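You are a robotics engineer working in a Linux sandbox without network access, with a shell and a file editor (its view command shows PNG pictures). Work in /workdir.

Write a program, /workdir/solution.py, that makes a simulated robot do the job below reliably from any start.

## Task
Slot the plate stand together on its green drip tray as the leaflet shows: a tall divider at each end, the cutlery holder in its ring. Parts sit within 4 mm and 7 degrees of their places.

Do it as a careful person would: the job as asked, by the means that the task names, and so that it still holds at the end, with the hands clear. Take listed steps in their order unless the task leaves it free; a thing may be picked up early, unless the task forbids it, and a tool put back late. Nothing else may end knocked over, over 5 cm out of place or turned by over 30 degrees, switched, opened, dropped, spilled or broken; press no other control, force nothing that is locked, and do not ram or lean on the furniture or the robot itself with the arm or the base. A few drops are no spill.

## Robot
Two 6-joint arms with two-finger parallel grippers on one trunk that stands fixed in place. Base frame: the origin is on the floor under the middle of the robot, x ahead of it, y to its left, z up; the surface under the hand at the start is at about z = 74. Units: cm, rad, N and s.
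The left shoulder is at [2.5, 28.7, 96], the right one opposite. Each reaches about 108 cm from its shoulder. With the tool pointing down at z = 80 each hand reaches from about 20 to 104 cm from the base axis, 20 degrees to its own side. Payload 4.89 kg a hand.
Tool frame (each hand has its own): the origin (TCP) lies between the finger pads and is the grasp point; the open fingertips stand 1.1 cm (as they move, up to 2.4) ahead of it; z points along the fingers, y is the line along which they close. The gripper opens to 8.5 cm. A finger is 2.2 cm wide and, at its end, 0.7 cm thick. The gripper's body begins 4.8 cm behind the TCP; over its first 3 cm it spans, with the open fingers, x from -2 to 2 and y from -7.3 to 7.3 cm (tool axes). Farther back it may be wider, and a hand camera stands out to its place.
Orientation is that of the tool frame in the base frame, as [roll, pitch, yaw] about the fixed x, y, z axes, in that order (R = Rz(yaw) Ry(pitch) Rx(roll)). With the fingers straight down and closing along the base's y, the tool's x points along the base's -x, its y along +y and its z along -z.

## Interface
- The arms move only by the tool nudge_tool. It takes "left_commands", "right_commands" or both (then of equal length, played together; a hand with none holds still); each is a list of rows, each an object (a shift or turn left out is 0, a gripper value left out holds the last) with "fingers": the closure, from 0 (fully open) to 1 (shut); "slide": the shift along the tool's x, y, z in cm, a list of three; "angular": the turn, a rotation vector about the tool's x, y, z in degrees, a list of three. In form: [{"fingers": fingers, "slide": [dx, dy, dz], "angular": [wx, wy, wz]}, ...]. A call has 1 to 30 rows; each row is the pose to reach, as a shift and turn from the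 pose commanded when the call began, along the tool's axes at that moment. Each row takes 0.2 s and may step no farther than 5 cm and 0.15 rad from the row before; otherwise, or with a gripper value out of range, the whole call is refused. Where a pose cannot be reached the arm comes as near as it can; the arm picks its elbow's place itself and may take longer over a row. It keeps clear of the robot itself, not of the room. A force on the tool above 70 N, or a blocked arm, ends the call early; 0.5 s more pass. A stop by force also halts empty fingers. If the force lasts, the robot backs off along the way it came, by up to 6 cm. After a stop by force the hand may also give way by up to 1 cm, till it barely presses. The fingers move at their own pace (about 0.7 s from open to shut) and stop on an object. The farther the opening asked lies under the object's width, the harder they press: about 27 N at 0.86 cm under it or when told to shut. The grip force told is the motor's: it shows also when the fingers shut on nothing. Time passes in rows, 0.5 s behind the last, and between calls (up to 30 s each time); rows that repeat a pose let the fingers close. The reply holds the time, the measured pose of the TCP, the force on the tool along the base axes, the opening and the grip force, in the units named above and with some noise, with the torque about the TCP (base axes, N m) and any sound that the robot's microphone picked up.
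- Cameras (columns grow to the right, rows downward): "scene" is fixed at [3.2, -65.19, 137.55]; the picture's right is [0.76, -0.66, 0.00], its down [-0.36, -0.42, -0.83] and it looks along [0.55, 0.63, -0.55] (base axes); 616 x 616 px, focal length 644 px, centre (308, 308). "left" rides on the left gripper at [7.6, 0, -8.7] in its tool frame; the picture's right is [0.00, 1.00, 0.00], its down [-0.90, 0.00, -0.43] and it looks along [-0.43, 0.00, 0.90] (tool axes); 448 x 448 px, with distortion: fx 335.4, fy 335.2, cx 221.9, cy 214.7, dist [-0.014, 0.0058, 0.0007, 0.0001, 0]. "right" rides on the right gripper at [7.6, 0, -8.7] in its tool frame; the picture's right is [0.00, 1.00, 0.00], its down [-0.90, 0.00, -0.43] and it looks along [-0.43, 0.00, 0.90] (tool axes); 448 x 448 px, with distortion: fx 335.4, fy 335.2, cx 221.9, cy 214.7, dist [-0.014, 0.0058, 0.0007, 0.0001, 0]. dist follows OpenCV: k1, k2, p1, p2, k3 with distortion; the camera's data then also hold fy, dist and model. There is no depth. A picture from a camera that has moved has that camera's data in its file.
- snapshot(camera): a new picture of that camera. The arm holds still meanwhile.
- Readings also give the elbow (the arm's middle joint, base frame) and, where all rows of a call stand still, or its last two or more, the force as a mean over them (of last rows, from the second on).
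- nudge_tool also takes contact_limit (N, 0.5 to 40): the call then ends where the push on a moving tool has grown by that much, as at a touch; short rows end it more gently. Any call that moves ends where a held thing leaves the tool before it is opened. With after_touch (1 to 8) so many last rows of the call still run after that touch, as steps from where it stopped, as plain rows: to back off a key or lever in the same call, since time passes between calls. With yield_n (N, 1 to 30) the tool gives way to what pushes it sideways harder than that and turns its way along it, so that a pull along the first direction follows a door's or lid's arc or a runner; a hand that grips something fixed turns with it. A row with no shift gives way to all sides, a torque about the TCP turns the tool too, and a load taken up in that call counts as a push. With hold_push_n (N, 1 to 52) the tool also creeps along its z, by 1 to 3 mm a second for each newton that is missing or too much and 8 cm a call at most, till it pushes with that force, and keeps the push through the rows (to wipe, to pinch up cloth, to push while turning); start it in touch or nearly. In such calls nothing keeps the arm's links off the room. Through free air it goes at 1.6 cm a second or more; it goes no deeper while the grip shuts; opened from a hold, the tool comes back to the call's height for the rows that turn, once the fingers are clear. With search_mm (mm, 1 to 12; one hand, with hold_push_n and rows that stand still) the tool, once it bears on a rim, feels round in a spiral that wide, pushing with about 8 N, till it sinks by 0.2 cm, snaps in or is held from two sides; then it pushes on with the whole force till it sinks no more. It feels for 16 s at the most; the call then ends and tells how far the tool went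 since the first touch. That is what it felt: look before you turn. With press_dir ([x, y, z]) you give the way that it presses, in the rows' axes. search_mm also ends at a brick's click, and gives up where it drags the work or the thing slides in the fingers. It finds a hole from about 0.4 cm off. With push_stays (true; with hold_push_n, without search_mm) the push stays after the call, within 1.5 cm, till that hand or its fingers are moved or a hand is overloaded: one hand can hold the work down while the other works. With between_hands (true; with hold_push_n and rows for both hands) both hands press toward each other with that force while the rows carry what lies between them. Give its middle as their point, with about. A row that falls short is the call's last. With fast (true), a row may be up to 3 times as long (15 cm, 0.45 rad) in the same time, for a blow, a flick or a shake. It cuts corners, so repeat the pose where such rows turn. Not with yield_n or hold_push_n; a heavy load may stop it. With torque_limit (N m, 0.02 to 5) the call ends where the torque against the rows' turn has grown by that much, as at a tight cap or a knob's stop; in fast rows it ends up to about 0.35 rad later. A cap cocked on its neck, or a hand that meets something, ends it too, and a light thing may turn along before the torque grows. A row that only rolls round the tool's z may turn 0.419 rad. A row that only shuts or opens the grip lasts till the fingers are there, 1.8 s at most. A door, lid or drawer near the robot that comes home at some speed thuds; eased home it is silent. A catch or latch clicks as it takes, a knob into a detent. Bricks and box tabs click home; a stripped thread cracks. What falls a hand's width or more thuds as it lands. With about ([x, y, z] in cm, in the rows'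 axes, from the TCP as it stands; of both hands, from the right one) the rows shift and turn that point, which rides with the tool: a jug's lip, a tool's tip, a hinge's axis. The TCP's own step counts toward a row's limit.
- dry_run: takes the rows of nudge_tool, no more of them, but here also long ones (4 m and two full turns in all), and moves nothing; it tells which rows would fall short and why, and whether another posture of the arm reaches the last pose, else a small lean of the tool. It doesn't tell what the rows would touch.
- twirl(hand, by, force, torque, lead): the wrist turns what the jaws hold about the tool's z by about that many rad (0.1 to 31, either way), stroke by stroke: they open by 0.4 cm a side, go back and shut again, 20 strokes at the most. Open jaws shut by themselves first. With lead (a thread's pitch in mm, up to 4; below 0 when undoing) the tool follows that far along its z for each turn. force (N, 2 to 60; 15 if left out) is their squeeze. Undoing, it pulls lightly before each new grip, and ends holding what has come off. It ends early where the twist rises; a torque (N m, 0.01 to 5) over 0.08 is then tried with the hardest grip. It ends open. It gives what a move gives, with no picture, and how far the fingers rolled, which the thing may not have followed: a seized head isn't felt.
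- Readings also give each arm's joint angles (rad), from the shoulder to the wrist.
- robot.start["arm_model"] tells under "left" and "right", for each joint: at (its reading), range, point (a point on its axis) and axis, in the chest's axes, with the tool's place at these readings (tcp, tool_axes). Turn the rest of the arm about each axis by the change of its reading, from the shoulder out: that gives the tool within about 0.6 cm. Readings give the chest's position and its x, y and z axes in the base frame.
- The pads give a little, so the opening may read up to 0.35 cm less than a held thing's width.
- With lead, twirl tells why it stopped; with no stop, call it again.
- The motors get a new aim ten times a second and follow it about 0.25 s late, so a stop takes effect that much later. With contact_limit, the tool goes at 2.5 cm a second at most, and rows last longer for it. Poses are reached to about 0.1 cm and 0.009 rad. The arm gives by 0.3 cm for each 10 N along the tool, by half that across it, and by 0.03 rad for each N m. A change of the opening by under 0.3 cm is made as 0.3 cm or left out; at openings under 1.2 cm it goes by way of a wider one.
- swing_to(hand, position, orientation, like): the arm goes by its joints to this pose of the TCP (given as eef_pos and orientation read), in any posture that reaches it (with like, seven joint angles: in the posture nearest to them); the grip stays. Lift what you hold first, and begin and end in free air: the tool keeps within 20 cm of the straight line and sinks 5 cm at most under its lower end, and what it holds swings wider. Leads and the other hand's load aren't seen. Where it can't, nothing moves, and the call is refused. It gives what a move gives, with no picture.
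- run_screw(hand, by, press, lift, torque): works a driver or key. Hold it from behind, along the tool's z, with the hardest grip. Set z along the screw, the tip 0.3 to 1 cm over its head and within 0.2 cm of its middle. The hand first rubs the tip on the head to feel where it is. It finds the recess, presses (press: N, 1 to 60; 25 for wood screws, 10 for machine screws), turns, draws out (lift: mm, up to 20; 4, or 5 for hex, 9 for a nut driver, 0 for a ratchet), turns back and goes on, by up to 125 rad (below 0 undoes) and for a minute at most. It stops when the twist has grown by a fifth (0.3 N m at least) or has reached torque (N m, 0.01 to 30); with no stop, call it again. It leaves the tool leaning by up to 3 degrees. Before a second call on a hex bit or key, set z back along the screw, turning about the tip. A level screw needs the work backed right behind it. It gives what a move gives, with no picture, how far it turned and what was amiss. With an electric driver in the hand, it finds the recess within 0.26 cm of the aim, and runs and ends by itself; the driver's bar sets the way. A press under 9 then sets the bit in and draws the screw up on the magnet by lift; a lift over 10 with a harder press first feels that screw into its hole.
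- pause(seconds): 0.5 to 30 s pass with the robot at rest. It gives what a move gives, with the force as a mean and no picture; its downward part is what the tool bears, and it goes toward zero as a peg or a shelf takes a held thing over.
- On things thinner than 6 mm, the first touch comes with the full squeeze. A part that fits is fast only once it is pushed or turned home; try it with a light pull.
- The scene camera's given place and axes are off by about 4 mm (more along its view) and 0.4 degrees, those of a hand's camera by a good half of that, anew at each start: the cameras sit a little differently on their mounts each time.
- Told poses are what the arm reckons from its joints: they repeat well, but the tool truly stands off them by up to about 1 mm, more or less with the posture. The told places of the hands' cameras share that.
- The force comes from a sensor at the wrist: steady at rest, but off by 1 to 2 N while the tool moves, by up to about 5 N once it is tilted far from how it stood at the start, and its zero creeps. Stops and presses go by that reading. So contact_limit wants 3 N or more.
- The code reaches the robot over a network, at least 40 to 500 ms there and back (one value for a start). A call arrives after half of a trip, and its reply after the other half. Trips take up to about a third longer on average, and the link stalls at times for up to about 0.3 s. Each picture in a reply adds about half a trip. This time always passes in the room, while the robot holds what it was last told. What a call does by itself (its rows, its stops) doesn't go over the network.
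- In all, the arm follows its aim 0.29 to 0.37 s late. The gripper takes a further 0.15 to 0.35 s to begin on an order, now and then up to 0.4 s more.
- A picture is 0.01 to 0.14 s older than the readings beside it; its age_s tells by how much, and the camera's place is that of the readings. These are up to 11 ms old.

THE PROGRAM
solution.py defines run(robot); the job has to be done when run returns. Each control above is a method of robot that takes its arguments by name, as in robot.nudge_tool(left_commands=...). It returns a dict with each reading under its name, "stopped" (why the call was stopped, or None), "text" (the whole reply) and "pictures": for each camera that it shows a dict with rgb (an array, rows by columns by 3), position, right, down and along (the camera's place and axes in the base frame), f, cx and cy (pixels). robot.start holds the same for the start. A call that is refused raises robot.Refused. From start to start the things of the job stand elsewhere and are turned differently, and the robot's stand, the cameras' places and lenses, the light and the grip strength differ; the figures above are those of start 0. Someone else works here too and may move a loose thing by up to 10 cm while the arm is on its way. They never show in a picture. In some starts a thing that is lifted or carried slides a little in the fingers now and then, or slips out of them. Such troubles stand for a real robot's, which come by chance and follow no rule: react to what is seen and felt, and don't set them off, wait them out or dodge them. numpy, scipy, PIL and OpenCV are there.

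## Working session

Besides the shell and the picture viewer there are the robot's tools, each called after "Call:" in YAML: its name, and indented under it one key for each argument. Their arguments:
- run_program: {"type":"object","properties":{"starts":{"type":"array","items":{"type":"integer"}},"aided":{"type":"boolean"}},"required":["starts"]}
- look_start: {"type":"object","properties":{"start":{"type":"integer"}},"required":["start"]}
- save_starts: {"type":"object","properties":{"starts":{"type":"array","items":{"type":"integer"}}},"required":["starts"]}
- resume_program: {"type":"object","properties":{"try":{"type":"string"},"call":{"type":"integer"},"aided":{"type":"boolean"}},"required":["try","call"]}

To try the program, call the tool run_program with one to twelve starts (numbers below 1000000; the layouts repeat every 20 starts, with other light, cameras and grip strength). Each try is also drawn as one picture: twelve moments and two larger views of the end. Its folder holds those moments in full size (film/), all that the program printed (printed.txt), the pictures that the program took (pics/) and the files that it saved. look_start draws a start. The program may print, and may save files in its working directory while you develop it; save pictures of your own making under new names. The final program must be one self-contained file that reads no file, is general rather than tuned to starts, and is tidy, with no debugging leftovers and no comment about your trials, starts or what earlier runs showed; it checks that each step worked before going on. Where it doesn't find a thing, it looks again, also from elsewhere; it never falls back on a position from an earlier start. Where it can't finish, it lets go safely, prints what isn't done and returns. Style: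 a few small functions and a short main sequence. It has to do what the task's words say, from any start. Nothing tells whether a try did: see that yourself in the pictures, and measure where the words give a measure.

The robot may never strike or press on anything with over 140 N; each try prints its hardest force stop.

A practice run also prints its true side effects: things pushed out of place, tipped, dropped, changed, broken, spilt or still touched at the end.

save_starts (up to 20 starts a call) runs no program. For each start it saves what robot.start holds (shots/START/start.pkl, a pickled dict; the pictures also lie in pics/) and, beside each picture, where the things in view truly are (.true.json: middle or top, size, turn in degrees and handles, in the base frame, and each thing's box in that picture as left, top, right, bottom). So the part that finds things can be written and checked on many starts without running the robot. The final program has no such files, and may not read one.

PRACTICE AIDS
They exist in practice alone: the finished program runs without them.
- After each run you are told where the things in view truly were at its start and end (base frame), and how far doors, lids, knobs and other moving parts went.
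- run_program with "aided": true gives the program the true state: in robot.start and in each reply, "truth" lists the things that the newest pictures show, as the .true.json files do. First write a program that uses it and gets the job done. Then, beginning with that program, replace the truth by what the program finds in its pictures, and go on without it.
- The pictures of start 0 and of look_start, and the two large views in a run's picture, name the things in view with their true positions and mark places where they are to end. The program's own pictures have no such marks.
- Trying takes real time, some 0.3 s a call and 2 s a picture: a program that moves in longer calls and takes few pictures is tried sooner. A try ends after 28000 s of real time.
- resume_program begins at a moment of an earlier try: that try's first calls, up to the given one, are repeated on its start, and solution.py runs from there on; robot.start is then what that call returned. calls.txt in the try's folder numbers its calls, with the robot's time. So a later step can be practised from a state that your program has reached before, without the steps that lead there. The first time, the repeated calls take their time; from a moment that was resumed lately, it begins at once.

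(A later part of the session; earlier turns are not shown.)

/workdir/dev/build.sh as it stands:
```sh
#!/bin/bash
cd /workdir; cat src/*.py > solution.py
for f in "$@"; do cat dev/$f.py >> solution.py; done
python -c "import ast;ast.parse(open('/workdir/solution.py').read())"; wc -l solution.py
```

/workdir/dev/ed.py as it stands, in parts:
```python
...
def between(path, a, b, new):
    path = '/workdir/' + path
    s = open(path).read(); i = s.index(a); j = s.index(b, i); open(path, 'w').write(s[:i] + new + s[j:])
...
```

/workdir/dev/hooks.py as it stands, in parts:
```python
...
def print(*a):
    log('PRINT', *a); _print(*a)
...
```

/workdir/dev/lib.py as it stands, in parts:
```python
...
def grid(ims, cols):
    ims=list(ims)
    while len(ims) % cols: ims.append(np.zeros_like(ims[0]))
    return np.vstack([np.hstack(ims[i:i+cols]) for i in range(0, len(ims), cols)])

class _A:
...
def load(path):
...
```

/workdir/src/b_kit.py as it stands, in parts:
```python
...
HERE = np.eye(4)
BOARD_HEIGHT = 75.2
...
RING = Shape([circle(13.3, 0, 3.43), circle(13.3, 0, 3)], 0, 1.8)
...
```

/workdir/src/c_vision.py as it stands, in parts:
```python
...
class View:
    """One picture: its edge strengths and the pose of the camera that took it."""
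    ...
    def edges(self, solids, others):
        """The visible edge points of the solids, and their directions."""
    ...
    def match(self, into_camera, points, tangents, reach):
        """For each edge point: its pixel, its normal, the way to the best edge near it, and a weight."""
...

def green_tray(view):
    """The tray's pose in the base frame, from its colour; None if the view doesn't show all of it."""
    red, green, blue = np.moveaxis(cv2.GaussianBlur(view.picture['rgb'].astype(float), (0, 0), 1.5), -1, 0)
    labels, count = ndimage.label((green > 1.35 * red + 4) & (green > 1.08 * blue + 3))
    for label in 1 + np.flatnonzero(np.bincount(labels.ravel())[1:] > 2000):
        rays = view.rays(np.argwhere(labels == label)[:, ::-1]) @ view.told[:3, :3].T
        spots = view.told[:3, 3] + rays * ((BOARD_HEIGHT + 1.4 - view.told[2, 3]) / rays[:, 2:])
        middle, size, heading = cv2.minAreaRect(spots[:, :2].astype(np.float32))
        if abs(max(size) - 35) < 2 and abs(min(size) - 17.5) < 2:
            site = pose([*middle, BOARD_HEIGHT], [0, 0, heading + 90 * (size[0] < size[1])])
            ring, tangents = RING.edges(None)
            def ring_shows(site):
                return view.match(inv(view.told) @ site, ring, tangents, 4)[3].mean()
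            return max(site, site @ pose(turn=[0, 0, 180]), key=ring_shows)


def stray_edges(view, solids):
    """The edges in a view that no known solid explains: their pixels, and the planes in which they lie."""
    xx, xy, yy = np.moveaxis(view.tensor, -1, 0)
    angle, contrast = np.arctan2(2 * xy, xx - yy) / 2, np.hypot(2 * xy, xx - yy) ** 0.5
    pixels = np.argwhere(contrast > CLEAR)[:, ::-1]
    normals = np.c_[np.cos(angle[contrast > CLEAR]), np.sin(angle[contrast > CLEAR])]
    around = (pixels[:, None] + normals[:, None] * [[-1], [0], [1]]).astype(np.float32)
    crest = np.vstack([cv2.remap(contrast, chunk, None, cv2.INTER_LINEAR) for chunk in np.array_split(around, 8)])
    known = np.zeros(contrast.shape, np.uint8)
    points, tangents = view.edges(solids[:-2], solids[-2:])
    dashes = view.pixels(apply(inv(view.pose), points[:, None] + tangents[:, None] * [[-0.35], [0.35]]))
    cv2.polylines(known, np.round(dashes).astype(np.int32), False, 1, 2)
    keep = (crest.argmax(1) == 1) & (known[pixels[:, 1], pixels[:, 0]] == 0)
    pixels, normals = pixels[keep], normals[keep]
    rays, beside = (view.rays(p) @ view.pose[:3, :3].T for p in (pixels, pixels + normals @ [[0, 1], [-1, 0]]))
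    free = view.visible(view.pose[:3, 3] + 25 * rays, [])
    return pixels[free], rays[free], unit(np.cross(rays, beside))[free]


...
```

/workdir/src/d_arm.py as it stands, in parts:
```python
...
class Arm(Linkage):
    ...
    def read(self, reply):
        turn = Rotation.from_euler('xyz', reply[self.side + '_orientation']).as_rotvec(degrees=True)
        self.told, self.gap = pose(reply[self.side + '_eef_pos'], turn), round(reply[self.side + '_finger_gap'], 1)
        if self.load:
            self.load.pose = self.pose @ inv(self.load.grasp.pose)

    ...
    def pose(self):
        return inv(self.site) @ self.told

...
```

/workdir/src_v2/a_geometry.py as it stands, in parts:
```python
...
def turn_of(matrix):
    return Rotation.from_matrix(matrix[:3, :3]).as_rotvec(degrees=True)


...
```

```bash
cd /workdir; cat src/f_job.py; cat dev/hooks.py dev/drops.py dev/state.py dev/ed.py dev/brief.sh
```

```text
# ---------------------------------------------------------------- the job

# Where a camera looks from when it searches: heading, slant and distance.
OUTLOOKS = [(-60, 35, 40), (-10, 48, 42), (0, 12, 46), (40, 48, 40), (100, 32, 38), (60, 20, 27),
            (15, 32, 30), (-30, 52, 36), (70, 52, 36), (-30, 25, 38)]
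ATTEMPTS = 10


class Job:
    """The two arms, the parts, and what is done with them."""

    def __init__(self, robot):
        self.arms = self.left, self.right = Arm(robot, 'left'), Arm(robot, 'right')
        self.left.other, self.right.other = self.right, self.left
        self.parts = [Part(shape, place) for shape, place in RACKS] + [Part(HOLDER, HERE, doubtful=True)]

    def known(self, without=None):
        return [(part.shape, part.pose) for part in self.parts if part is not without and not part.doubtful]

    def scenery(self, without=None):
        return self.known(without) + LANDMARKS + FIXTURES

    def obstacles(self, without=None):
        return self.scenery(without) + [LEAFLET_SPACE]

    def filled(self, seat):
        return any(part.pose is seat for part in self.parts)

    # Getting about

    def travel(self, arm, goal, gap=None, descend=True):
        """Takes a hand and its load to the goal, or over it, clear of everything known."""
        body = np.vstack([hand_points(opening)[0][::3] for opening in (arm.gap, gap or arm.gap)])
        if arm.load:
            body = np.vstack([body, apply(inv(arm.load.grasp.pose), arm.load.shape.rims)])
        unknown = [(BOARD, pose([0, 0, 15]))] if any(part.doubtful for part in self.parts) else []
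        carried = [(part.shape, part.pose) for part in self.parts if part.arm is arm.other]
        up, over = route(arm, goal, body, self.obstacles(arm.load) + unknown, arm.other.solids() + carried)
        for stop, opening in ((up, None), (over, gap), (goal if descend else over, gap)):
            if not arm.is_at(stop, 0.1) or opening and abs(arm.gap - opening) > 0.3:
                arm.go(stop, gap=opening, step=2.5 if arm.load else 4)

    def park(self, *arms):
        for arm in arms:
            aside = pose([48, arm.site[1, 3] + 48 * arm.sign, 106], [0, 180, 0])
            if not arm.load:
                self.travel(arm, inv(arm.site) @ aside, WIDE_OPEN)

    def visit(self, arm, tools, count):
        """Pictures from the first few of the tool poses that a free hand can get to."""
        views, solids = [], self.obstacles() + arm.other.solids()
        for tool in tools:
            if len(views) < count and arm.strain(tool) < np.inf and has_room(arm, tool, WIDE_OPEN, solids, 3):
                with suppress(OutOfReach):
                    self.travel(arm, tool, WIDE_OPEN)
                    views.append(arm.look())
        return views

    def look_round(self, arm, target):
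        self.park(arm.other)
        return self.visit(arm, [arm.vantage(target, *outlook) for outlook in OUTLOOKS], 6)

    def look_closely(self, part, place, arm, watcher, headings, count):
        """Pictures of a part from the hand that is at it, and from where the watcher sees most of it."""
        rims, solids, closing = apply(place, part.shape.rims), self.scenery(part) + watcher.other.solids(), arm.pose[:3, 1]
        def shown(tool):
            eye = (tool @ CAMERA)[:3, 3]
            return in_sight(rims, eye, solids, 0).mean() * (0.3 + abs(unit(eye - rims.mean(0)) @ closing))
        tools = [watcher.vantage(rims.mean(0), heading, slant, 34) for heading in headings for slant in (35, 55)]
        own = [arm.look()]
        more = self.visit(watcher, sorted(tools, key=shown, reverse=True), count)
        seated = [(other.shape, other.pose) for other in self.parts if other.seated]
        for hand, views in ([(arm, own + more)] if watcher is arm else [(arm, own), (watcher, more)]):
            calibrate(hand, views, seated + LANDMARKS, self.scenery(), NUDGED, REACHES[1:])
        return own + more

    # Finding things

    def find_tray(self):
        for arm, side, ahead in [(self.right, y, x) for x in (52, 66) for y in (-8, -25, 8)] + [(self.left, 25, 58)]:
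            for hand in self.arms:
                hand.site = pose([0, 0, BOARD_HEIGHT])
                hand.move(raised(hand.pose, max(30 - hand.pose[2, 3], 0)), gap=WIDE_OPEN)
            arm.other.move(pose([48, 50 * arm.other.sign, 32], [0, 180, 0]))
            arm.move(pose([ahead, side, 42], [0, 180, 0]))
            site = green_tray(arm.look())
            if site is not None:
                return site
        raise Trouble('the green tray was not found')

    def survey(self):
        """Finds the tray, sets both cameras right on it, and looks for the loose parts around it."""
        self.left.site = self.right.site = self.find_tray()
        all_views = []
        for arm in (self.right, self.left):
            views = self.look_round(arm, arm.site[:3, :3].T @ [-5, 16 * arm.sign, 2])
            if len(views) < 3 or not calibrate(arm, views, self.known() + LANDMARKS, FIXTURES, SET_UP, REACHES):
                raise Trouble(f'the {arm.side} camera could not make out the tray')
            for part in self.parts:
                if part.doubtful:
                    part.seen_at(detect(part.shape, [], views, self.scenery()))
            all_views += views
        for part in self.parts:
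            if not part.doubtful and not part.seated:
                part.seen_at(best_of([refine(part.shape, part.pose, all_views, self.scenery(part), SLID)]))

    def search(self, part):
        """Looks for a part from all sides: where it was last known, then all over the board."""
        last = part.middle * [1, 1, 0]
        guesses = [place for shape, place in RACKS + SEATS if shape is part.shape and norm(place[:2, 3] - last[:2]) < 2]
        spots = sorted(([x, y, 0] for x in (-34, -12, 12, 34) for y in (-14, 6)), key=lambda spot: norm(spot - last))
        for spot in np.array([last, *spots]) + [0, 0, 4]:
            arm = min(self.arms, key=lambda arm: norm(apply(arm.site, spot[None]) - arm.shoulder))
            views = self.look_round(arm, spot)
            if support(views, [view.edges(LANDMARKS, self.scenery()) for view in views])[0] < 0.3:
                self.survey()
            else:
                part.seen_at(detect(part.shape, guesses, views, self.scenery()))
            if not part.doubtful:
                return
        raise Trouble(f'a {NAMES[part.shape]} was not found')

    def check_grasp(self, part):
        """Measures with both cameras how the part really lies in the fingers."""
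        arm = part.arm
        views = self.look_closely(part, part.pose, arm, arm.other, (25, 45, 65, 85), 1)
        guesses = [arm.pose @ pose([0, 0, slide], [0, turn, 0]) @ inv(part.grasp.pose)
                   for slide, turn in product(range(4), (0, *both(14)))]
        place = best_of([refine(part.shape, guess, views, self.scenery(part), IN_HAND, arm.pose) for guess in guesses], 0.42)
        if place is not None:
            part.pose, part.grasp = place, part.grasp._replace(pose=inv(place) @ arm.pose)
        self.park(arm.other)

    # Handling parts

    def take(self, part, arm, grasp):
        """Grips a part where it lies, after a last look at it, or takes it from the other hand."""
        giver = part.arm
        self.travel(arm, backed(part.pose @ grasp.pose, HOVER), grasp.opening)
        if not giver:
            seen = best_of([refine(part.shape, part.pose, [arm.look()], self.scenery(part), SLID)])
            part.doubtful = seen is None or mismatch(part.shape, part.pose, seen) > 0.8
            if part.doubtful:
                raise Trouble(f'the {NAMES[part.shape]} is not where it was')
            part.pose = seen
        tool = part.pose @ grasp.pose
        arm.settle(backed(tool, HOVER))
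        reached = arm.move(tool, step=0.5, contact_limit=6)
        if reached:
            arm.settle(tool)
        if not (reached and arm.grip(0) and abs(arm.gap - grasp.width) < 0.4):
            part.doubtful = not giver
            arm.withdraw(grasp)
            raise Trouble(f'the {NAMES[part.shape]} could not be gripped')
        passed, arm.load, part.arm, part.grasp = part.grasp, part, arm, grasp
        if giver:
            giver.load = None
            giver.withdraw(passed)
            self.park(giver)

    def lift(self, part):
        """Draws a gripped part out of what it rests in, along the freest line."""
        arm, solids, normal = part.arm, self.scenery(part), part.pose[:3, 2]
        body = np.vstack([apply(part.pose, part.shape.rims), apply(arm.pose, hand_points(arm.gap)[0])])
        def freedom(way):
            return clearance(body + way * np.arange(1, 6)[:, None, None], solids, 0.3).min() + 0.3 * way[2]
        way = max(unit(np.array([[0, 0, 1], [0, 0, 1.01] - normal * normal[2], -arm.pose[:3, 2]])), key=freedom)
        arm.go(pose(4 * way) @ arm.pose, step=0.5, contact_limit=15)

    def press(self, part, near, way, force):
        """Presses on a part with the shut fingertips, near a point, and draws it along the way."""
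        try:
            arm, tool = touch_from_above(part, self.arms, near, way, self.obstacles(part))
            self.park(arm.other)
            self.travel(arm, raised(tool, 2.5), SHUT)
        finally:
            part.doubtful = True
        arm.move(raised(tool, -0.6), step=0.35, contact_limit=4)
        arm.move(pose(way) @ arm.pose, step=0.3, hold_push_n=force)
        arm.go(raised(arm.pose, HOVER))

    def approach(self, part, seat):
        """The best grasp that suits the seat, or else one from which the other hand can take the part over."""
        solids, places = self.obstacles(part), seat_places(part.shape, seat, spare=0.45)
        return cheapest(plan(arm, part, part.pose, places, solids) for arm in self.arms) \
            or cheapest(plan(arm, part, part.pose, meeting_places(arm, part.shape), solids) for arm in self.arms)

    def pick_up(self, shape, seat):
        """Lifts a part for a seat. One that lies about comes first, but may wait if it is in nobody's way."""
        self.park(*self.arms)
        loose = sorted((part for part in self.parts if part.shape is shape and not part.seated), key=lambda part: part.racked)
        seats = [solid for solid in SEATS if solid[0] is shape]
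        for part in loose:
            best = self.approach(part, seat)
            if best:
                part.misses.append(part.pose @ best.grasp.pose)
                self.take(part, best.arm, best.grasp)
                self.lift(part)
                part.misses.clear()
                return part
            if clearance(apply(part.pose, shape.skin), seats).min() < 1:
                break
        way = way_into_the_open(loose[0], self.obstacles(loose[0]))
        loose[0].misses.append(pose(loose[0].middle + way))
        self.press(loose[0], loose[0].middle, way, 6)
        raise Trouble(f'the {NAMES[shape]} had to be drawn into the open')

    def hand_over(self, part, seat):
        """Passes a part to the other hand, in a grasp that suits its seat."""
        giver, solids, places = part.arm, self.obstacles(part), seat_places(part.shape, seat, spare=0.45)
        def taking(tool):
            return plan(giver.other, part, tool @ inv(part.grasp.pose), places, solids, giver.solids(tool))
        self.park(giver.other)
        for _, tool in tool_poses(giver, part.shape, part.grasp, meeting_places(giver, part.shape))[:12]:
            if has_room(giver, tool, part.grasp.opening, solids, 2) and taking(tool).grasp:
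                self.travel(giver, tool)
                self.check_grasp(part)
                best = taking(giver.pose)
                if best.grasp:
                    part.misses.append(part.pose @ best.grasp.pose)
                    return self.take(part, best.arm, best.grasp)
        raise Trouble(f'the {NAMES[part.shape]} could not be passed to the other hand')

    def destination(self, part, seat):
        """The best tool pose from which the hand, holding the part as it does, can leave it in the seat."""
        options = tool_poses(part.arm, part.shape, part.grasp, seat_places(part.shape, seat))
        return first_free(part.arm, options, part.grasp.opening, self.obstacles(part))[1]

    def insert(self, part, seat):
        """Lowers a held part into its seat, lets go once it has entered, and looks where it came to rest."""
        arm, mouth = part.arm, seat[2, 3] + SEAT_DEPTH[part.shape]
        for measured in (False, True):
            tool = self.destination(part, seat)
            if tool is None:
                raise Trouble(f'the {NAMES[part.shape]} has turned in the fingers')
            over = raised(tool, mouth + 1.6 - (tool @ inv(part.grasp.pose))[2, 3])
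            self.travel(arm, over, descend=measured)
            if not measured:
                self.check_grasp(part)
        arm.settle(over)
        arm.move(tool, step=0.35, contact_limit=5)
        if part.pose[2, 3] > mouth - 0.5:
            arm.feel_down()
        if part.pose[2, 3] > mouth - 0.5:
            arm.go(over, step=1)
            raise Trouble(f'the {NAMES[part.shape]} did not enter its seat')
        arm.withdraw(arm.unload().grasp)
        views = self.look_closely(part, seat, arm, arm, (-70, -35, 0, 35, 70), 2)
        part.seen_at(best_of(refine(part.shape, guess, views, self.scenery(part), ANYHOW) for guess in (seat, part.pose)))
        if not (part.seated or part.doubtful) and part.shape is not HOLDER and part.pose[2, 3] < mouth - 0.5:
            highest = max(apply(part.pose, part.shape.marks), key=lambda corner: corner[2])
            self.press(part, (part.middle + highest) / 2, np.zeros(3), 15)

    def attempt(self, shape, seat):
        """One try at filling a seat."""
        part = self.left.load or self.right.load or self.pick_up(shape, seat)
        if self.destination(part, seat) is None:
            self.hand_over(part, seat)
        self.insert(part, seat)

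    def install(self, shape, seat):
        """Fills one seat, trying again after slips and misses."""
        for _ in range(ATTEMPTS):
            try:
                for part in self.parts:
                    if part.doubtful:
                        self.search(part)
                if self.filled(seat):
                    return
                self.attempt(shape, seat)
            except Trouble as trouble:
                print(f'{trouble}; trying again')
        if not self.filled(seat):
            raise Trouble(f'a {NAMES[shape]} could not be seated')

    def finish(self):
        """Sets down anything that is still held, takes the hands away and tells what is left undone."""
        for arm in self.arms:
            with suppress(Trouble, arm.robot.Refused):
                if arm.load:
                    arm.move(raised(arm.pose, -arm.pose[2, 3]), step=0.5, contact_limit=5)
                    arm.withdraw(arm.unload().grasp)
                self.park(arm)
        missing = [NAMES[shape] for shape, seat in SEATS if not self.filled(seat)]
        print('Not in place: ' + ', '.join(missing) if missing else 'The plate stand is complete.')


def run(robot):
    job = Job(robot)
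    try:
        job.survey()
        for shape, seat in SEATS:
            job.install(shape, seat)
    except (Trouble, robot.Refused) as trouble:
        print(f'Giving up: {trouble}')
    job.finish()


# ======== development hooks ========
import pickle as _pk, time as _tm, traceback as _tb
np.set_printoptions(precision=2, suppress=True, linewidth=200)
_log = open('log.txt', 'w')
_n = [0]
_state = {}
_print = print
def log(*a):
    _print(f'[{_n[0]} {_state.get("t", 0):.0f}s]', *a, file=_log, flush=True)
def print(*a):
    log('PRINT', *a); _print(*a)
def _fmt(T):
    return 'None' if T is None else f'{T[:3, 3]} {turn_of(T).round(0)}'
_SN = {RAIL: 'slotted rail', TALL: 'tall divider', LOW: 'low divider', HOLDER: 'cutlery holder'}
def _truth(shape, place):
    if place is None or not _state.get('truth'): return ''
    site = _state['job'].right.site
    c = apply(site @ place, shape.middle[None])[0]
    ts = [t for t in _state['truth'] if t['name'] == _SN[shape]]
    if not ts: return ''
    t = min(ts, key=lambda t: norm(t['centre'] - c))
    return f'ERR {c - t["centre"]} yaw {t["yaw"]} tilt {t["tilt"]}'
class _Robot:
    def __init__(s, r): s.r, s.start, s.Refused = r, r.start, r.Refused
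    def __getattr__(s, name):
        def call(**kw):
            rep = getattr(s.r, name)(**kw); _n[0] += 1
            if 'truth' in rep: _state['truth'] = rep['truth']
            _state['t'] = rep.get('t', _state.get('t', 0))
            if name == 'dry_run':
                for k, v in rep.items():
                    if 'short' in k: log('   dry', k[:5], v[:110])
            else:
                odd = {k: str(v)[:150] for k, v in rep.items() if not k.startswith(('left_', 'right_', 'chest', 'left joints', 'right joints', 'stopped in')) and k not in ('text', 't', 'truth', 'pictures') and v}
                if 'changed by as much' in odd.get('stopped', ''): odd['stopped'] = 'touch'
                if 'left the tool' in odd.get('stopped', ''): odd['stopped'] = 'left tool'
                if odd or 'search_mm' in kw: log('   FEEL' if 'search_mm' in kw else '   note', odd)
            return rep
        return call
def _wrap(cls, name, after=None, before=None):
    f = getattr(cls, name) if cls else globals()[name]
    def g(*a, **k):
        if before: before(*a, **k)
        t = _tm.process_time(); r = f(*a, **k)
        if after: after(r, _tm.process_time() - t, *a, **k)
        return r
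    if cls: setattr(cls, name, g)
    else: globals()[name] = g
_shapes = {s: k for k, s in dict(RAIL=RAIL, TALL=TALL, LOW=LOW, HOLDER=HOLDER).items()}
def _dump_view(v):
    return dict(picture=v.picture, pose=v.pose, site=v._site, mount=v._arm.mount, side=v._arm.side, hands=v._hands, truth=v._truth, n=v._n)
def _after_look(v, dt, arm):
    v._arm, v._site = arm, arm.site
    v._hands, v._truth, v._n = [(a.pose, a.gap) for a in (arm, arm.other)], _state.get('truth'), _n[0]
_wrap(Arm, 'look', _after_look)
def _save(tag, shape, guesses, views, others, result):
    _pk.dump(dict(model=_state['job'].right.robot.start['arm_model'], shape=_shapes[shape], guesses=guesses, views=[_dump_view(v) for v in views], others=[(_shapes[s], p) for s, p in others if s in _shapes], result=result), open(f'{tag}_{_n[0]:04d}.pkl', 'wb'))
def _after_detect(r, dt, shape, guesses, views, others):
    log('detect', NAMES[shape], len(views), 'views', _fmt(r), _truth(shape, r), f'{dt:.1f}s'); _save('detect', shape, guesses, views, others, r)
_wrap(None, 'detect', _after_detect)
def _after_refine(r, dt, shape, guess, views, others, spread, frame=None):
    _state.setdefault('refines', []).append((r, shape, guess, views, others))
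_wrap(None, 'refine', _after_refine)
def _after_best(r, dt, sightings, *a):
    rs = _state.pop('refines', [])
    if rs:
        s, shape, guess, views, others = max(rs, key=lambda x: (x[0].pose is r, x[0].evidence))
        log('   best', NAMES[shape], f'n={len(rs)} views={len(views)} ev={s.evidence:.0f} share={s.share:.2f}', 'moved', (s.pose - rs[0][2])[:3, 3], f'{apart(rs[0][2], s.pose)[1]:.1f}deg', _truth(shape, s.pose), '' if r is not None else 'REJECTED')
        if len(views) < 4 and (r is None or s.share < 0.62 or SAVE_ALL): _save('fit', shape, [x[2] for x in rs], views, others, s.pose)
_wrap(None, 'best_of', _after_best)
def _after_calibrate(r, dt, arm, views, solids, others, spread, rounds):
    if len(views) > 3 or not r: log('calibrate' if len(views) > 3 else '      align', arm.side, len(views), r, arm.site[:3, 3], turn_of(arm.site), *([arm.mount[:3, 3], turn_of(arm.mount)] if len(views) > 3 else []))
    if len(views) > 3 and SAVE_ALL: _save('calib', RAIL, [], views, solids, (arm.site, arm.mount))
_wrap(None, 'calibrate', _after_calibrate)
def _plan_text(r, start):
    g = r.grasp
    return None if not g else f"{r.arm.side} w {float(g.width):.1f} tip {apply(g.pose, np.array([[0, 0, fingertip(g.width)]]))[0]} z {(start @ g.pose)[:3, 2]} posture {np.degrees(r.arm.solve(start @ g.pose)[0][0]).round(0)} cost {r.cost:.2f}"
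_wrap(None, 'plan', lambda r, dt, arm, part, start, *a: (dt > 2.5 or part.arm) and log('   plan', NAMES[part.shape], _plan_text(r, start), f'{dt:.1f}s'))
_wrap(Job, 'take', before=lambda job, part, arm, grasp: log('take', NAMES[part.shape], _plan_text(Plan(grasp.cost, arm, grasp), part.pose)))
def _after_move(r, dt, arm, goal, **k):
    if not arm.stopped and not arm.is_at(goal, 0.4): log('   short', arm.side, np.round(apart(goal, arm.pose), 2), 'posture', np.degrees(arm.solve(goal)[0][0]).round(0), 'span', np.abs(arm.solve(goal)[1]))
_wrap(Arm, 'move', _after_move)
_wrap(Job, 'install', before=lambda job, shape, seat: log('=====', NAMES[shape], seat[:3, 3]))
_wrap(Arm, 'withdraw', before=lambda arm, grasp: log('   withdraw', arm.side, 'part at', (arm.pose @ inv(grasp.pose))[:3, 3], 'gap', arm.gap))
_wrap(Arm, 'unload', before=lambda arm: abs(arm.gap - arm.load.grasp.width) > 0.45 and log('SLIP at', _fmt(arm.load.pose), 'since lift', round(_state['t'] - _state.get('lifted', 0), 1)))
_wrap(Job, 'lift', before=lambda job, part: _state.update(lifted=_state['t']))
_wrap(Job, 'press', before=lambda job, part, near, way, force: log('PRESS', NAMES[part.shape], near, way, force))
_wrap(Job, '__init__', before=lambda job, robot: _state.update(job=job))
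SAVE_ALL = False
_run = run
def run(robot):
    try:
        _run(_Robot(robot))
    except Exception:
        log(_tb.format_exc()); raise
    log('cpu', _tm.process_time())


# ======== development: deliberate drops ========
import random as _rnd
DROP = dict(prob={RAIL: 0.35, TALL: 0.4, LOW: 0.35, HOLDER: 0.8})
_send = Arm.send
def _dropping_send(self, rows, **guard):
    rng = _state.setdefault('rng', _rnd.Random(int(abs(self.robot.start['right_eef_pos'][0] * 1000 + self.robot.start['pictures']['scene']['rgb'].sum()))))
    part = self.load
    if part and 'search_mm' not in guard and len(rows) > 1:
        if not hasattr(part, '_drop'):
            part._drop = rng.random() < DROP['prob'][part.shape]
            part._after = rng.uniform(4.5, {RAIL: 20, TALL: 28, LOW: 30, HOLDER: 24}[part.shape])
            log('   drop plan', part._drop, round(part._after, 1))
        length = norm(rows[-1]['slide'])
        if part._drop and length > part._after:
            part._drop = False
            k = int(len(rows) * part._after / length)
            rep = self.robot.nudge_tool(**{self.side + '_commands': (rows[:k] + [rows[min(k + i, len(rows) - 1)] | dict(fingers=1 - min(self.gap + 1.0, 8.5) / WIDE_OPEN) for i in range(3)])[:30]})
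            self.read(rep); self.aim = self.told
            log('DROP', NAMES[part.shape], _fmt(part.pose))
            self.robot.pause(seconds=0.7)
            return _send(self, [dict(fingers=1)])
        part._after -= length
    return _send(self, rows, **guard)
Arm.send = _dropping_send
_install = Job.install
def _going_on(self, shape, seat):
    try:
        _install(self, shape, seat)
    except Trouble as t:
        print('FAILED', t)
        raise
Job.install = _going_on


# ======== development: state for a resumed run ========
SEATED, LOST, LAST, UPTO = 4, 4, pose([3, 0, 5]), 5
_init = Job.__init__
def _resumed(self, robot):
    _init(self, robot)
    for part, (_, seat) in list(zip(self.parts, SEATS))[:SEATED]:
        part.pose = seat
    self.parts[LOST].pose, self.parts[LOST].doubtful = LAST, True
Job.__init__ = _resumed
_inst = Job.install
Job.install = lambda self, shape, seat: _inst(self, shape, seat) if any(seat is s for _, s in SEATS[:UPTO]) else None
def sub(path, old, new):
    path = '/workdir/' + path
    s = open(path).read(); assert s.count(old) == 1, (path, old, s.count(old)); open(path, 'w').write(s.replace(old, new))
def between(path, a, b, new):
    path = '/workdir/' + path
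    s = open(path).read(); i = s.index(a); j = s.index(b, i); open(path, 'w').write(s[:i] + new + s[j:])
A, B, V, D, P, J = ('src/' + n + '.py' for n in ('a_geometry', 'b_kit', 'c_vision', 'd_arm', 'e_plan', 'f_job'))
#!/bin/bash
# brief.sh log [from-pattern]
sed -n "/${2:-.}/,\$p" $1 | sed -e 's/divider//g; s/cutlery //; s/array//g; s/np.float64//g; s/  */ /g; s/ yaw.*tilt/ tilt/' | uniq | cut -c1-${W:-200}
```

```bash
cd /workdir; ls runs/019_start32 | head -40; grep -n "" runs/019_start32/calls.txt | sed -n 195,230p | cut -c1-160; W=170 dev/brief.sh runs/019_start32/log.txt "=====.*low" | head -60
```

```text
calls.txt
detect_0019.pkl
detect_0061.pkl
detect_0224.pkl
detect_0245.pkl
detect_0267.pkl
detect_0289.pkl
detect_0312.pkl
detect_0334.pkl
detect_0354.pkl
detect_0375.pkl
detect_0397.pkl
film
film.png
log.txt
pics
printed.txt
solution.py
195:195 468.6 s nudge_tool
196:196 470.0 s nudge_tool
197:197 476.8 s nudge_tool
198:198 478.2 s nudge_tool
199:199 478.6 s snapshot
200:200 480.2 s nudge_tool
201:201 484.5 s nudge_tool
202:202 485.9 s nudge_tool
203:203 487.5 s nudge_tool
204:204 490.4 s nudge_tool
205:205 492.7 s nudge_tool
206:206 494.5 s nudge_tool
207:207 496.1 s pause
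208:208 497.7 s nudge_tool
209:209 501.6 s nudge_tool
210:210 503.0 s nudge_tool
211:211 503.4 s snapshot
212:212 506.9 s nudge_tool
213:213 507.2 s snapshot
214:214 511.3 s nudge_tool
215:215 512.7 s nudge_tool
216:216 513.1 s snapshot
217:217 517.0 s nudge_tool
218:218 518.4 s nudge_tool
219:219 518.8 s snapshot
220:220 522.5 s nudge_tool
221:221 523.9 s nudge_tool
222:222 524.3 s snapshot
223:223 527.8 s nudge_tool
224:224 528.1 s snapshot
225:225 536.7 s nudge_tool
226:226 538.1 s nudge_tool
227:227 545.0 s nudge_tool
228:228 546.4 s nudge_tool
229:229 549.2 s nudge_tool
230:230 554.4 s nudge_tool
[193 459s] ===== low [3.9 0. 1.2]
[196 470s] take low right w 0.8 tip [ 0. 5.4 -0. ] z [ 0. 0. -1.] posture [ 32. -0. 0. -32.] cost 1.55
[199 478s] best low n=1 views=1 ev=42 share=0.94 moved [-0.04 -0.07 0. ] 0.0deg ERR [-0.09 0.14 -0.06] tilt 0 
[203 488s] drop plan True 19.4
[206 494s] DROP low [-11.01 -1.24 15.1 ] [70. 70. 69.]
[208 498s] SLIP at [-11.01 -1.25 15.12] [69. 69. 70.] since lift 10.2
[208 498s] PRINT the low slipped out of the right hand; trying again
[224 528s] best low n=13 views=6 ev=331 share=0.83 moved [-4.97 -1.5 0.77] 179.7deg ERR [-0.05 0.1 -0.13] tilt 75 
[224 528s] detect low 6 views [-16.07 -1.5 1.97] [ 120. -119. -15.] ERR [-0.05 0.1 -0.13] tilt 75 3.8s
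[226 538s] PRESS low [-19.69 -1.52 2.92] [-0. -6. 0.] 6
[229 549s] note {'stopped': 'touch'}
[230 554s] short left [0.73 0.11] posture [-21. -0. 0. -69.] span [50.16]
[231 556s] PRINT the low had to be drawn into the open; trying again
[245 585s] best low n=13 views=6 ev=366 share=0.79 moved [ 5.05 -2.57 2.71] 173.4deg ERR [ 0.04 -0. -0.19] tilt 90 
[245 585s] detect low 6 views [-15.95 -4.57 2.71] [-123. 121. 10.] ERR [ 0.04 -0. -0.19] tilt 90 3.6s
[246 593s] PRESS low [-19.7 -4.63 2.66] [-0. -6. 0.] 6
[249 604s] note {'stopped': 'touch'}
[250 609s] short left [1.51 0.06] posture [-23. -0. 0. -67.] span [47.52]
[251 610s] PRINT the low had to be drawn into the open; trying again
[267 643s] best low n=12 views=6 ev=364 share=0.79 moved [-0.11 0.07 -0.5 ] 3.0deg ERR [ 0.06 0.09 -0.18] tilt 91 
[267 643s] detect low 6 views [-15.95 -4.53 2.7 ] [-125. 119. 11.] ERR [ 0.06 0.09 -0.18] tilt 91 3.4s
[269 651s] PRESS low [-19.69 -4.71 2.66] [-0. -6. 0.] 6
[272 662s] note {'stopped': 'touch'}
[273 668s] short left [1.49 0.11] posture [-23. -0. -0. -67.] span [47.39]
[274 669s] PRINT the low had to be drawn into the open; trying again
[289 700s] best low n=12 views=6 ev=386 share=0.82 moved [-0.06 0.08 -0.64] 2.5deg ERR [ 0.04 0.06 -0.18] tilt 91 
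[289 700s] detect low 6 views [-15.92 -4.52 2.73] [-125. 118. 10.] ERR [ 0.04 0.06 -0.18] tilt 91 3.5s
[291 709s] PRESS low [-19.66 -4.73 2.67] [-0. -6. 0.] 6
[294 720s] note {'stopped': 'touch'}
[295 725s] short left [1.46 0.06] posture [-23. -0. 0. -67.] span [47.35]
[296 727s] PRINT the low had to be drawn into the open; trying again
[312 759s] best low n=12 views=6 ev=383 share=0.81 moved [-0.19 0.13 -0.5 ] 2.7deg ERR [ 0.03 0.05 -0.19] tilt 91 
[312 759s] detect low 6 views [-15.91 -4.53 2.7 ] [-125. 118. 10.] ERR [ 0.03 0.05 -0.19] tilt 91 3.3s
[313 766s] PRESS low [-19.65 -4.74 2.65] [-0. -6. 0.] 6
[316 777s] note {'stopped': 'touch'}
[317 782s] short left [1.5 0.13] posture [-23. 0. 0. -67.] span [47.5]
[318 784s] PRINT the low had to be drawn into the open; trying again
[334 816s] best low n=12 views=6 ev=386 share=0.82 moved [-0.04 -0.07 -0.57] 2.0deg ERR [ 0.03 0.04 -0.19] tilt 91 
[334 816s] detect low 6 views [-15.9 -4.53 2.72] [-125. 118. 10.] ERR [ 0.03 0.04 -0.19] tilt 91 3.4s
[335 823s] PRESS low [-19.65 -4.74 2.65] [-0. -6. 0.] 6
[338 834s] note {'stopped': 'touch'}
[339 839s] short left [1.49 0.06] posture [-23. -0. -0. -67.] span [47.51]
[340 841s] PRINT the low had to be drawn into the open; trying again
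[354 870s] best low n=12 views=6 ev=376 share=0.81 moved [-0.07 0.14 -0.61] 179.1deg ERR [ 0.01 0.06 -0.21] tilt 91 
[354 870s] detect low 6 views [-15.92 -4.54 2.72] [-125. 118. 10.] ERR [ 0.01 0.06 -0.21] tilt 91 3.5s
[355 878s] PRESS low [-19.66 -4.76 2.64] [-0. -6. 0.] 6
[358 889s] note {'stopped': 'touch'}
[359 894s] short left [1.5 0.24] posture [-23. -0. 0. -67.] span [47.42]
[360 895s] PRINT the low had to be drawn into the open; trying again
[375 926s] best low n=12 views=6 ev=374 share=0.80 moved [-0.09 0.02 -0.53] 179.6deg ERR [ 0.11 0.06 -0.2 ] tilt 91 
[375 926s] detect low 6 views [-15.92 -4.55 2.73] [-125. 118. 10.] ERR [ 0.11 0.06 -0.2 ] tilt 91 3.4s
[377 935s] PRESS low [-19.66 -4.76 2.64] [-0. -6. 0.] 6
[380 946s] note {'stopped': 'touch'}
[381 951s] short left [1.5 0.27] posture [-23. -0. 0. -67.] span [47.43]
[382 953s] PRINT the low had to be drawn into the open; trying again
[397 984s] best low n=12 views=6 ev=384 share=0.81 moved [-0.11 0.06 -0.48] 178.0deg ERR [ 0.12 0.04 -0.21] tilt 91 
[397 984s] detect low 6 views [-15.9 -4.54 2.71] [ 7. -9. 93.] ERR [ 0.12 0.04 -0.21] tilt 91 3.5s
[398 991s] PRESS low [-19.64 -4.75 2.64] [-0. -6. 0.] 6
[401 1002s] note {'stopped': 'touch'}
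[402 1008s] short left [1.49 0.09] posture [-23. -0. -0. -67.] span [47.41]
```

```bash
cd /workdir; sed -i 's/^SEATED, LOST, LAST, UPTO = .*/SEATED, LOST, LAST, UPTO = 4, 4, pose([-11, -1, 5]), 11/' dev/state.py; dev/build.sh hooks state
```

```text
1285 solution.py
```

Call:
resume_program:
  try: "019_start32"
  call: 208
  aided: true

```text
start 32: the program ran to its end; ended at 560 s after 38 calls; force stops 0; side effects: none; picture: runs/020_start32/film.png
truly, at the start (base frame, cm): slotted rail middle [50.3, -12.0, 77.4], turned -90.0 degrees; slotted rail middle [45.8, -12.0, 77.4], turned -90.0 degrees; low divider middle [61.8, 24.0, 78.9], turned -90.0 degrees; low divider middle [61.8, 21.0, 78.9], turned -90.0 degrees; low divider middle [61.8, 18.0, 78.9], turned -90.0 degrees; low divider middle [61.8, 15.0, 78.9], turned -90.0 degrees; low divider middle [61.8, 12.0, 78.9], turned -90.0 degrees; low divider middle [61.8, 9.0, 78.9], turned -90.0 degrees; tall divider middle [65.8, -34.5, 80.9], turned -90.0 degrees; tall divider middle [65.8, -39.0, 80.9], turned -90.0 degrees; cutlery holder middle [53.3, -39.3, 79.9], turned 87.0 degrees; drip tray middle [63.8, -12.0, 76.1], turned -90.0 degrees; plate stand board middle [59.8, -12.0, 75.9], turned -90.0 degrees; plate stand leaflet middle [92.4, 2.4, 87.3], turned -90.0 degrees
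truly, at the end (base frame, cm): slotted rail middle [68.3, -8.4, 77.8], turned -90.0 degrees; slotted rail middle [59.3, -8.4, 77.8], turned -90.0 degrees; low divider middle [61.8, 24.0, 78.9], turned -90.0 degrees; low divider middle [61.8, 21.0, 78.9], turned -90.0 degrees; low divider middle [61.8, 18.0, 78.9], turned -90.0 degrees; low divider middle [61.8, 15.0, 78.9], turned -90.0 degrees; low divider middle [61.8, 12.0, 78.9], turned -90.0 degrees; low divider middle [62.3, 7.7, 78.1], turned -90.0 degrees; tall divider middle [63.8, 2.1, 82.1], turned -90.0 degrees; tall divider middle [63.8, -18.9, 82.1], turned -90.0 degrees; cutlery holder middle [53.3, -39.3, 79.9], turned 87.0 degrees
Giving up: the green tray was not found
Not in place: low divider, low divider, low divider, low divider, low divider, low divider, cutlery holder
```

```bash
cd /workdir; ls runs/020_start32/pics | head -20; cat dev/mont.py; cat dev/lib.py
```

```text
255_right.json
255_right.png
260_right.json
260_right.png
265_right.json
265_right.png
270_right.json
270_right.png
276_right.json
276_right.png
281_right.json
281_right.png
286_left.json
286_left.png
import sys, cv2, numpy as np
out, cols, scale = sys.argv[1], int(sys.argv[2]), float(sys.argv[3])
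ims=[]
for f in sys.argv[4:]:
    rot = f.endswith('@'); f=f.rstrip('@')
    im=cv2.imread(f)
    if rot: im=im[::-1,::-1].copy()
    im=cv2.resize(im,(int(448*scale),int(448*scale)),interpolation=cv2.INTER_CUBIC)
    cv2.putText(im,'/'.join(f.split('/')[-2:]),(3,14),0,0.45,(0,255,255),1)
    ims.append(im)
while len(ims)%cols: ims.append(np.zeros_like(ims[0]))
cv2.imwrite(out,np.vstack([np.hstack(ims[i:i+cols]) for i in range(0,len(ims),cols)]))
import glob, pickle, sys, os
for f in sorted(glob.glob('/workdir/src/*.py')):
    exec(compile(open(f).read(), f, 'exec'), globals())

def overlay(view, edges, scale=3, gain=1.4, color=(0,0,255), im=None):
    if im is None:
        im = cv2.resize(np.clip(view.picture['rgb'][..., ::-1]*gain,0,255).astype(np.uint8), None, fx=scale, fy=scale, interpolation=cv2.INTER_CUBIC)
    px = view.pixels(apply(inv(view.pose), edges))
    for p in px:
        cv2.circle(im, tuple(np.round(((p + 0.5) * scale - 0.5)*16).astype(int).tolist()), 14, color, -1, cv2.LINE_AA, 4)
    return im
def grid(ims, cols):
    ims=list(ims)
    while len(ims) % cols: ims.append(np.zeros_like(ims[0]))
    return np.vstack([np.hstack(ims[i:i+cols]) for i in range(0, len(ims), cols)])

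class _A:
    pass
SH = dict(RAIL=RAIL, TALL=TALL, LOW=LOW, HOLDER=HOLDER)
def load(path):
    d = pickle.load(open(path, 'rb'))
    views = []
    for v in d['views']:
        a = _A(); a.site, a.mount, a.side = v['site'], v['mount'], v['side']
        (p0, g0), (p1, g1) = v['hands']
        sol = lambda p, g: [(s, p @ q) for s, q in gripper(round(min(g, WIDE_OPEN), 1))]
        view = View(v['picture'], a, sol(p0, g0)[:2] + sol(p1, g1))
        view.pose = v.get('pose', view.pose); view.arm = a
        view.truth, view.tools, view.n = v['truth'], v['hands'], v['n']
        views.append(view)
    others = [(SH[s], p) for s, p in d['others']] + LANDMARKS + FIXTURES
    return SH[d['shape']], d['guesses'], views, others, d['result']

_START = pickle.load(open('/workdir/shots/0/start.pkl', 'rb'))
class FakeRobot:
    start = _START
    def dry_run(self, **k): return {}
def fake_arms(site):
    arms = Arm(FakeRobot(), 'left'), Arm(FakeRobot(), 'right')
    arms[0].other, arms[1].other = arms[::-1]
    for a in arms: a.site = site
    return arms
def show(choice, start):
    if not choice: return None
    a, g = choice
    return a.side, round(float(g.width), 2), 'tip', apply(g.pose, np.array([[0, 0, fingertip(g.width)]]))[0], 'z', (start @ g.pose)[:3, 2], 'y in part', g.pose[:3, 1], round(float(g.cost), 2)
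np.set_printoptions(precision=2, suppress=True, linewidth=200)
```

```bash
cd /workdir; python dev/mont.py dev/out.png 4 0.8 runs/020_start32/pics/*.png
```

```text
(no output)
```

View /workdir/dev/out.png

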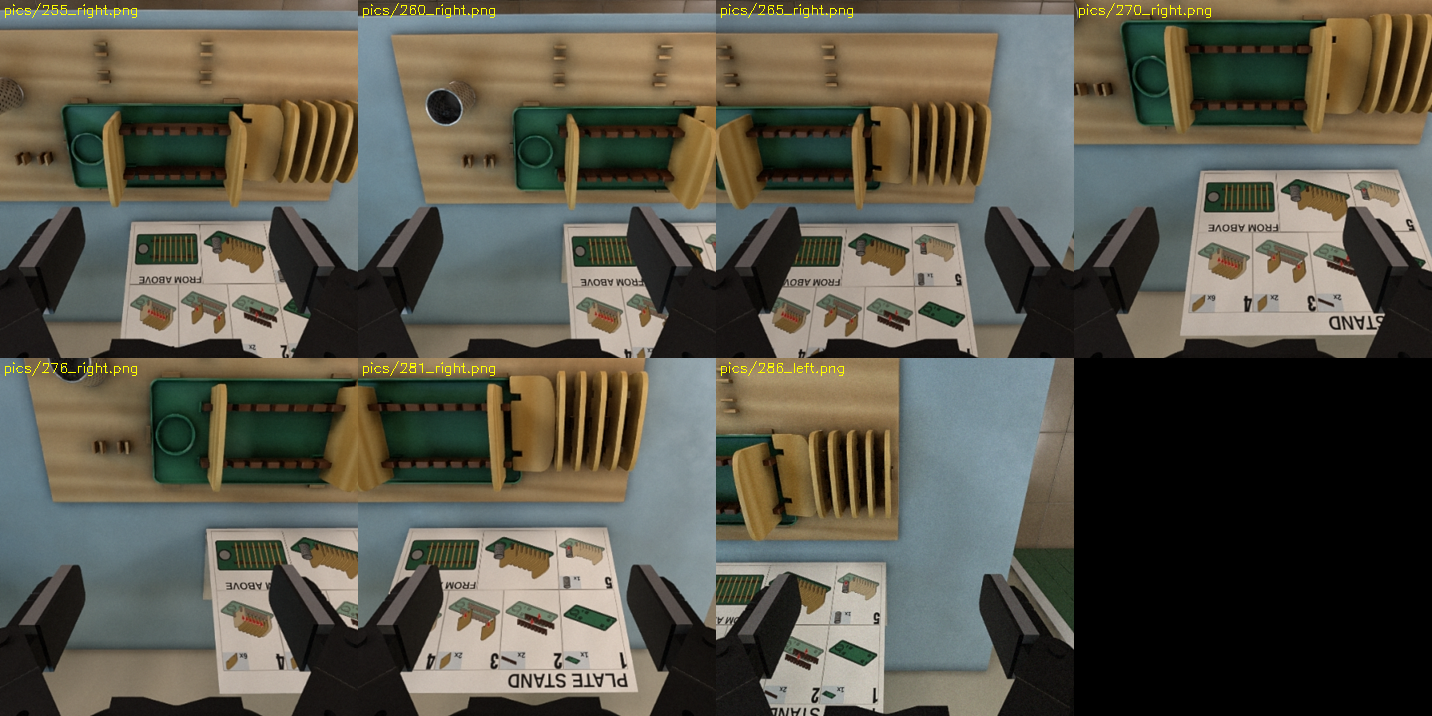

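```bash
cd /workdir; cat > /tmp/e.py <<'EOF'
exec(open('/workdir/dev/ed.py').read())
between(V, "def green_tray(view):", "def stray_edges", '''def green_patches(image):
    """The pixels of each large green patch; then again, with the gaps bridged that parts standing on it make."""
    red, green, blue = np.moveaxis(cv2.GaussianBlur(image.astype(float), (0, 0), 1.5), -1, 0)
    mask = (green > 1.35 * red + 4) & (green > 1.08 * blue + 3)
    for bridge in (1, 35):
        labels = mask * ndimage.label(ndimage.maximum_filter(mask, bridge))[0]
        for label in 1 + np.flatnonzero(np.bincount(labels.ravel())[1:] > 2000):
            yield np.argwhere(labels == label)[:, ::-1]


def green_tray(view):
    """The tray's pose in the base frame, from its colour; None if the view doesn't show all of it."""
    def ring_shows(site):
        return view.match(inv(view.told) @ site, *RING.edges(None), 4)[3].mean()
    for patch in green_patches(view.picture['rgb']):
        rays = view.rays(patch) @ view.told[:3, :3].T
        spots = view.told[:3, 3] + rays * ((BOARD_HEIGHT + 1.4 - view.told[2, 3]) / rays[:, 2:])
        middle, size, heading = cv2.minAreaRect(spots[:, :2].astype(np.float32))
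        if abs(max(size) - 35) < 2 and abs(min(size) - 17.5) < 2:
            site = pose([*middle, BOARD_HEIGHT], [0, 0, heading + 90 * (size[0] < size[1])])
            return max(site, site @ pose(turn=[0, 0, 180]), key=ring_shows)
    return None


''')
EOF
python /tmp/e.py; cat runs/020_start32/pics/255_right.json | head -50; cat > /tmp/t.py <<'EOF'
exec(open('/workdir/dev/lib.py').read())
import json
for f in sorted(glob.glob('/workdir/runs/020_start32/pics/*.png')):
    pic = json.load(open(f[:-3]+'json')); pic['rgb'] = cv2.imread(f)[..., ::-1]
    a = _A(); a.site, a.mount = HERE, HERE
    s = green_tray(View(pic, a, []))
    print(f[-14:], None if s is None else (s[:3, 3], turn_of(s)))
EOF
python /tmp/t.py
```

```text
{"position": [44.55, -8.21, 125.71], "right": [-0.0049, 1.0, 0.005], "down": [0.9005, 0.0021, 0.4349], "along": [0.4349, 0.0067, -0.9005], "f": 335.4, "cx": 221.9, "cy": 214.7, "fy": 335.2, "dist": [-0.014, 0.0058, 0.0007, 0.0001, 0], "model": "radial", "age_s": 0.015}/255_right.png None
/260_right.png None
/265_right.png None
/270_right.png None
/276_right.png None
/281_right.png None
s/286_left.png None
```

```bash
cd /workdir; cat > /tmp/t.py <<'EOF'
exec(open('/workdir/dev/lib.py').read())
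import json
ims=[]
for f in sorted(glob.glob('/workdir/runs/020_start32/pics/*.png'))[:6]:
    pic = json.load(open(f[:-3]+'json')); pic['rgb'] = cv2.imread(f)[..., ::-1]
    a = _A(); a.site, a.mount = HERE, HERE
    view = View(pic, a, [])
    im = pic['rgb'][..., ::-1].copy()
    for patch in green_patches(pic['rgb']):
        rays = view.rays(patch) @ view.told[:3, :3].T
        spots = view.told[:3, 3] + rays * ((BOARD_HEIGHT + 1.4 - view.told[2, 3]) / rays[:, 2:])
        print(f[-14:], len(patch), np.round(np.hstack(cv2.minAreaRect(spots[:, :2].astype(np.float32))), 1))
        im[patch[:,1], patch[:,0]] = (255, 0, 255)
    ims.append(im)
cv2.imwrite('/workdir/dev/out.png', grid(ims, 3))
EOF
python /tmp/t.py
```

```text
/255_right.png 6979 [ 63.3 -12.8  17.1  32.7   0.2]
/255_right.png 4540 [63.5 -8.4  7.  19.4  0.7]
/255_right.png 12403 [ 63.3 -12.8  17.1  32.7   0.2]
/260_right.png 9041 [ 63.3 -12.9  33.   17.2  89.9]
/260_right.png 4012 [63.6 -7.6 17.6  6.5 89.3]
/260_right.png 13920 [ 63.3 -12.9  33.   17.2  89.9]
/265_right.png 2620 [ 56.4 -10.3   3.3  28.2   0.1]
/265_right.png 2746 [63.6 -9.2  6.5 17.6  0.9]
/265_right.png 6471 [ 63.2 -10.2  17.   30.4   0.2]
/270_right.png 10636 [ 63.4 -12.9  17.2  32.9   0.1]
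/270_right.png 7734 [63.4 -8.4  7.5 19.5  0.1]
/270_right.png 2342 [70.5 -8.4 20.4  3.1 89.3]
/270_right.png 20712 [ 63.4 -12.9  17.2  32.9   0.1]
/276_right.png 13001 [ 63.4 -12.9  17.1  33.    0.2]
/276_right.png 6775 [63.4 -7.5 17.5  7.4 89.9]
/276_right.png 2022 [70.5 -7.  18.7  2.9 89.5]
/276_right.png 21798 [ 63.4 -12.9  17.1  33.    0.2]
/281_right.png 3939 [56.6 -8.7  3.5 24.   0.1]
/281_right.png 6952 [63.4 -9.2  7.4 17.6  0.1]
/281_right.png 2121 [70.4 -9.9  2.8 19.1  0.1]
/281_right.png 13342 [63.4 -7.8 17.  25.9  0.1]
```

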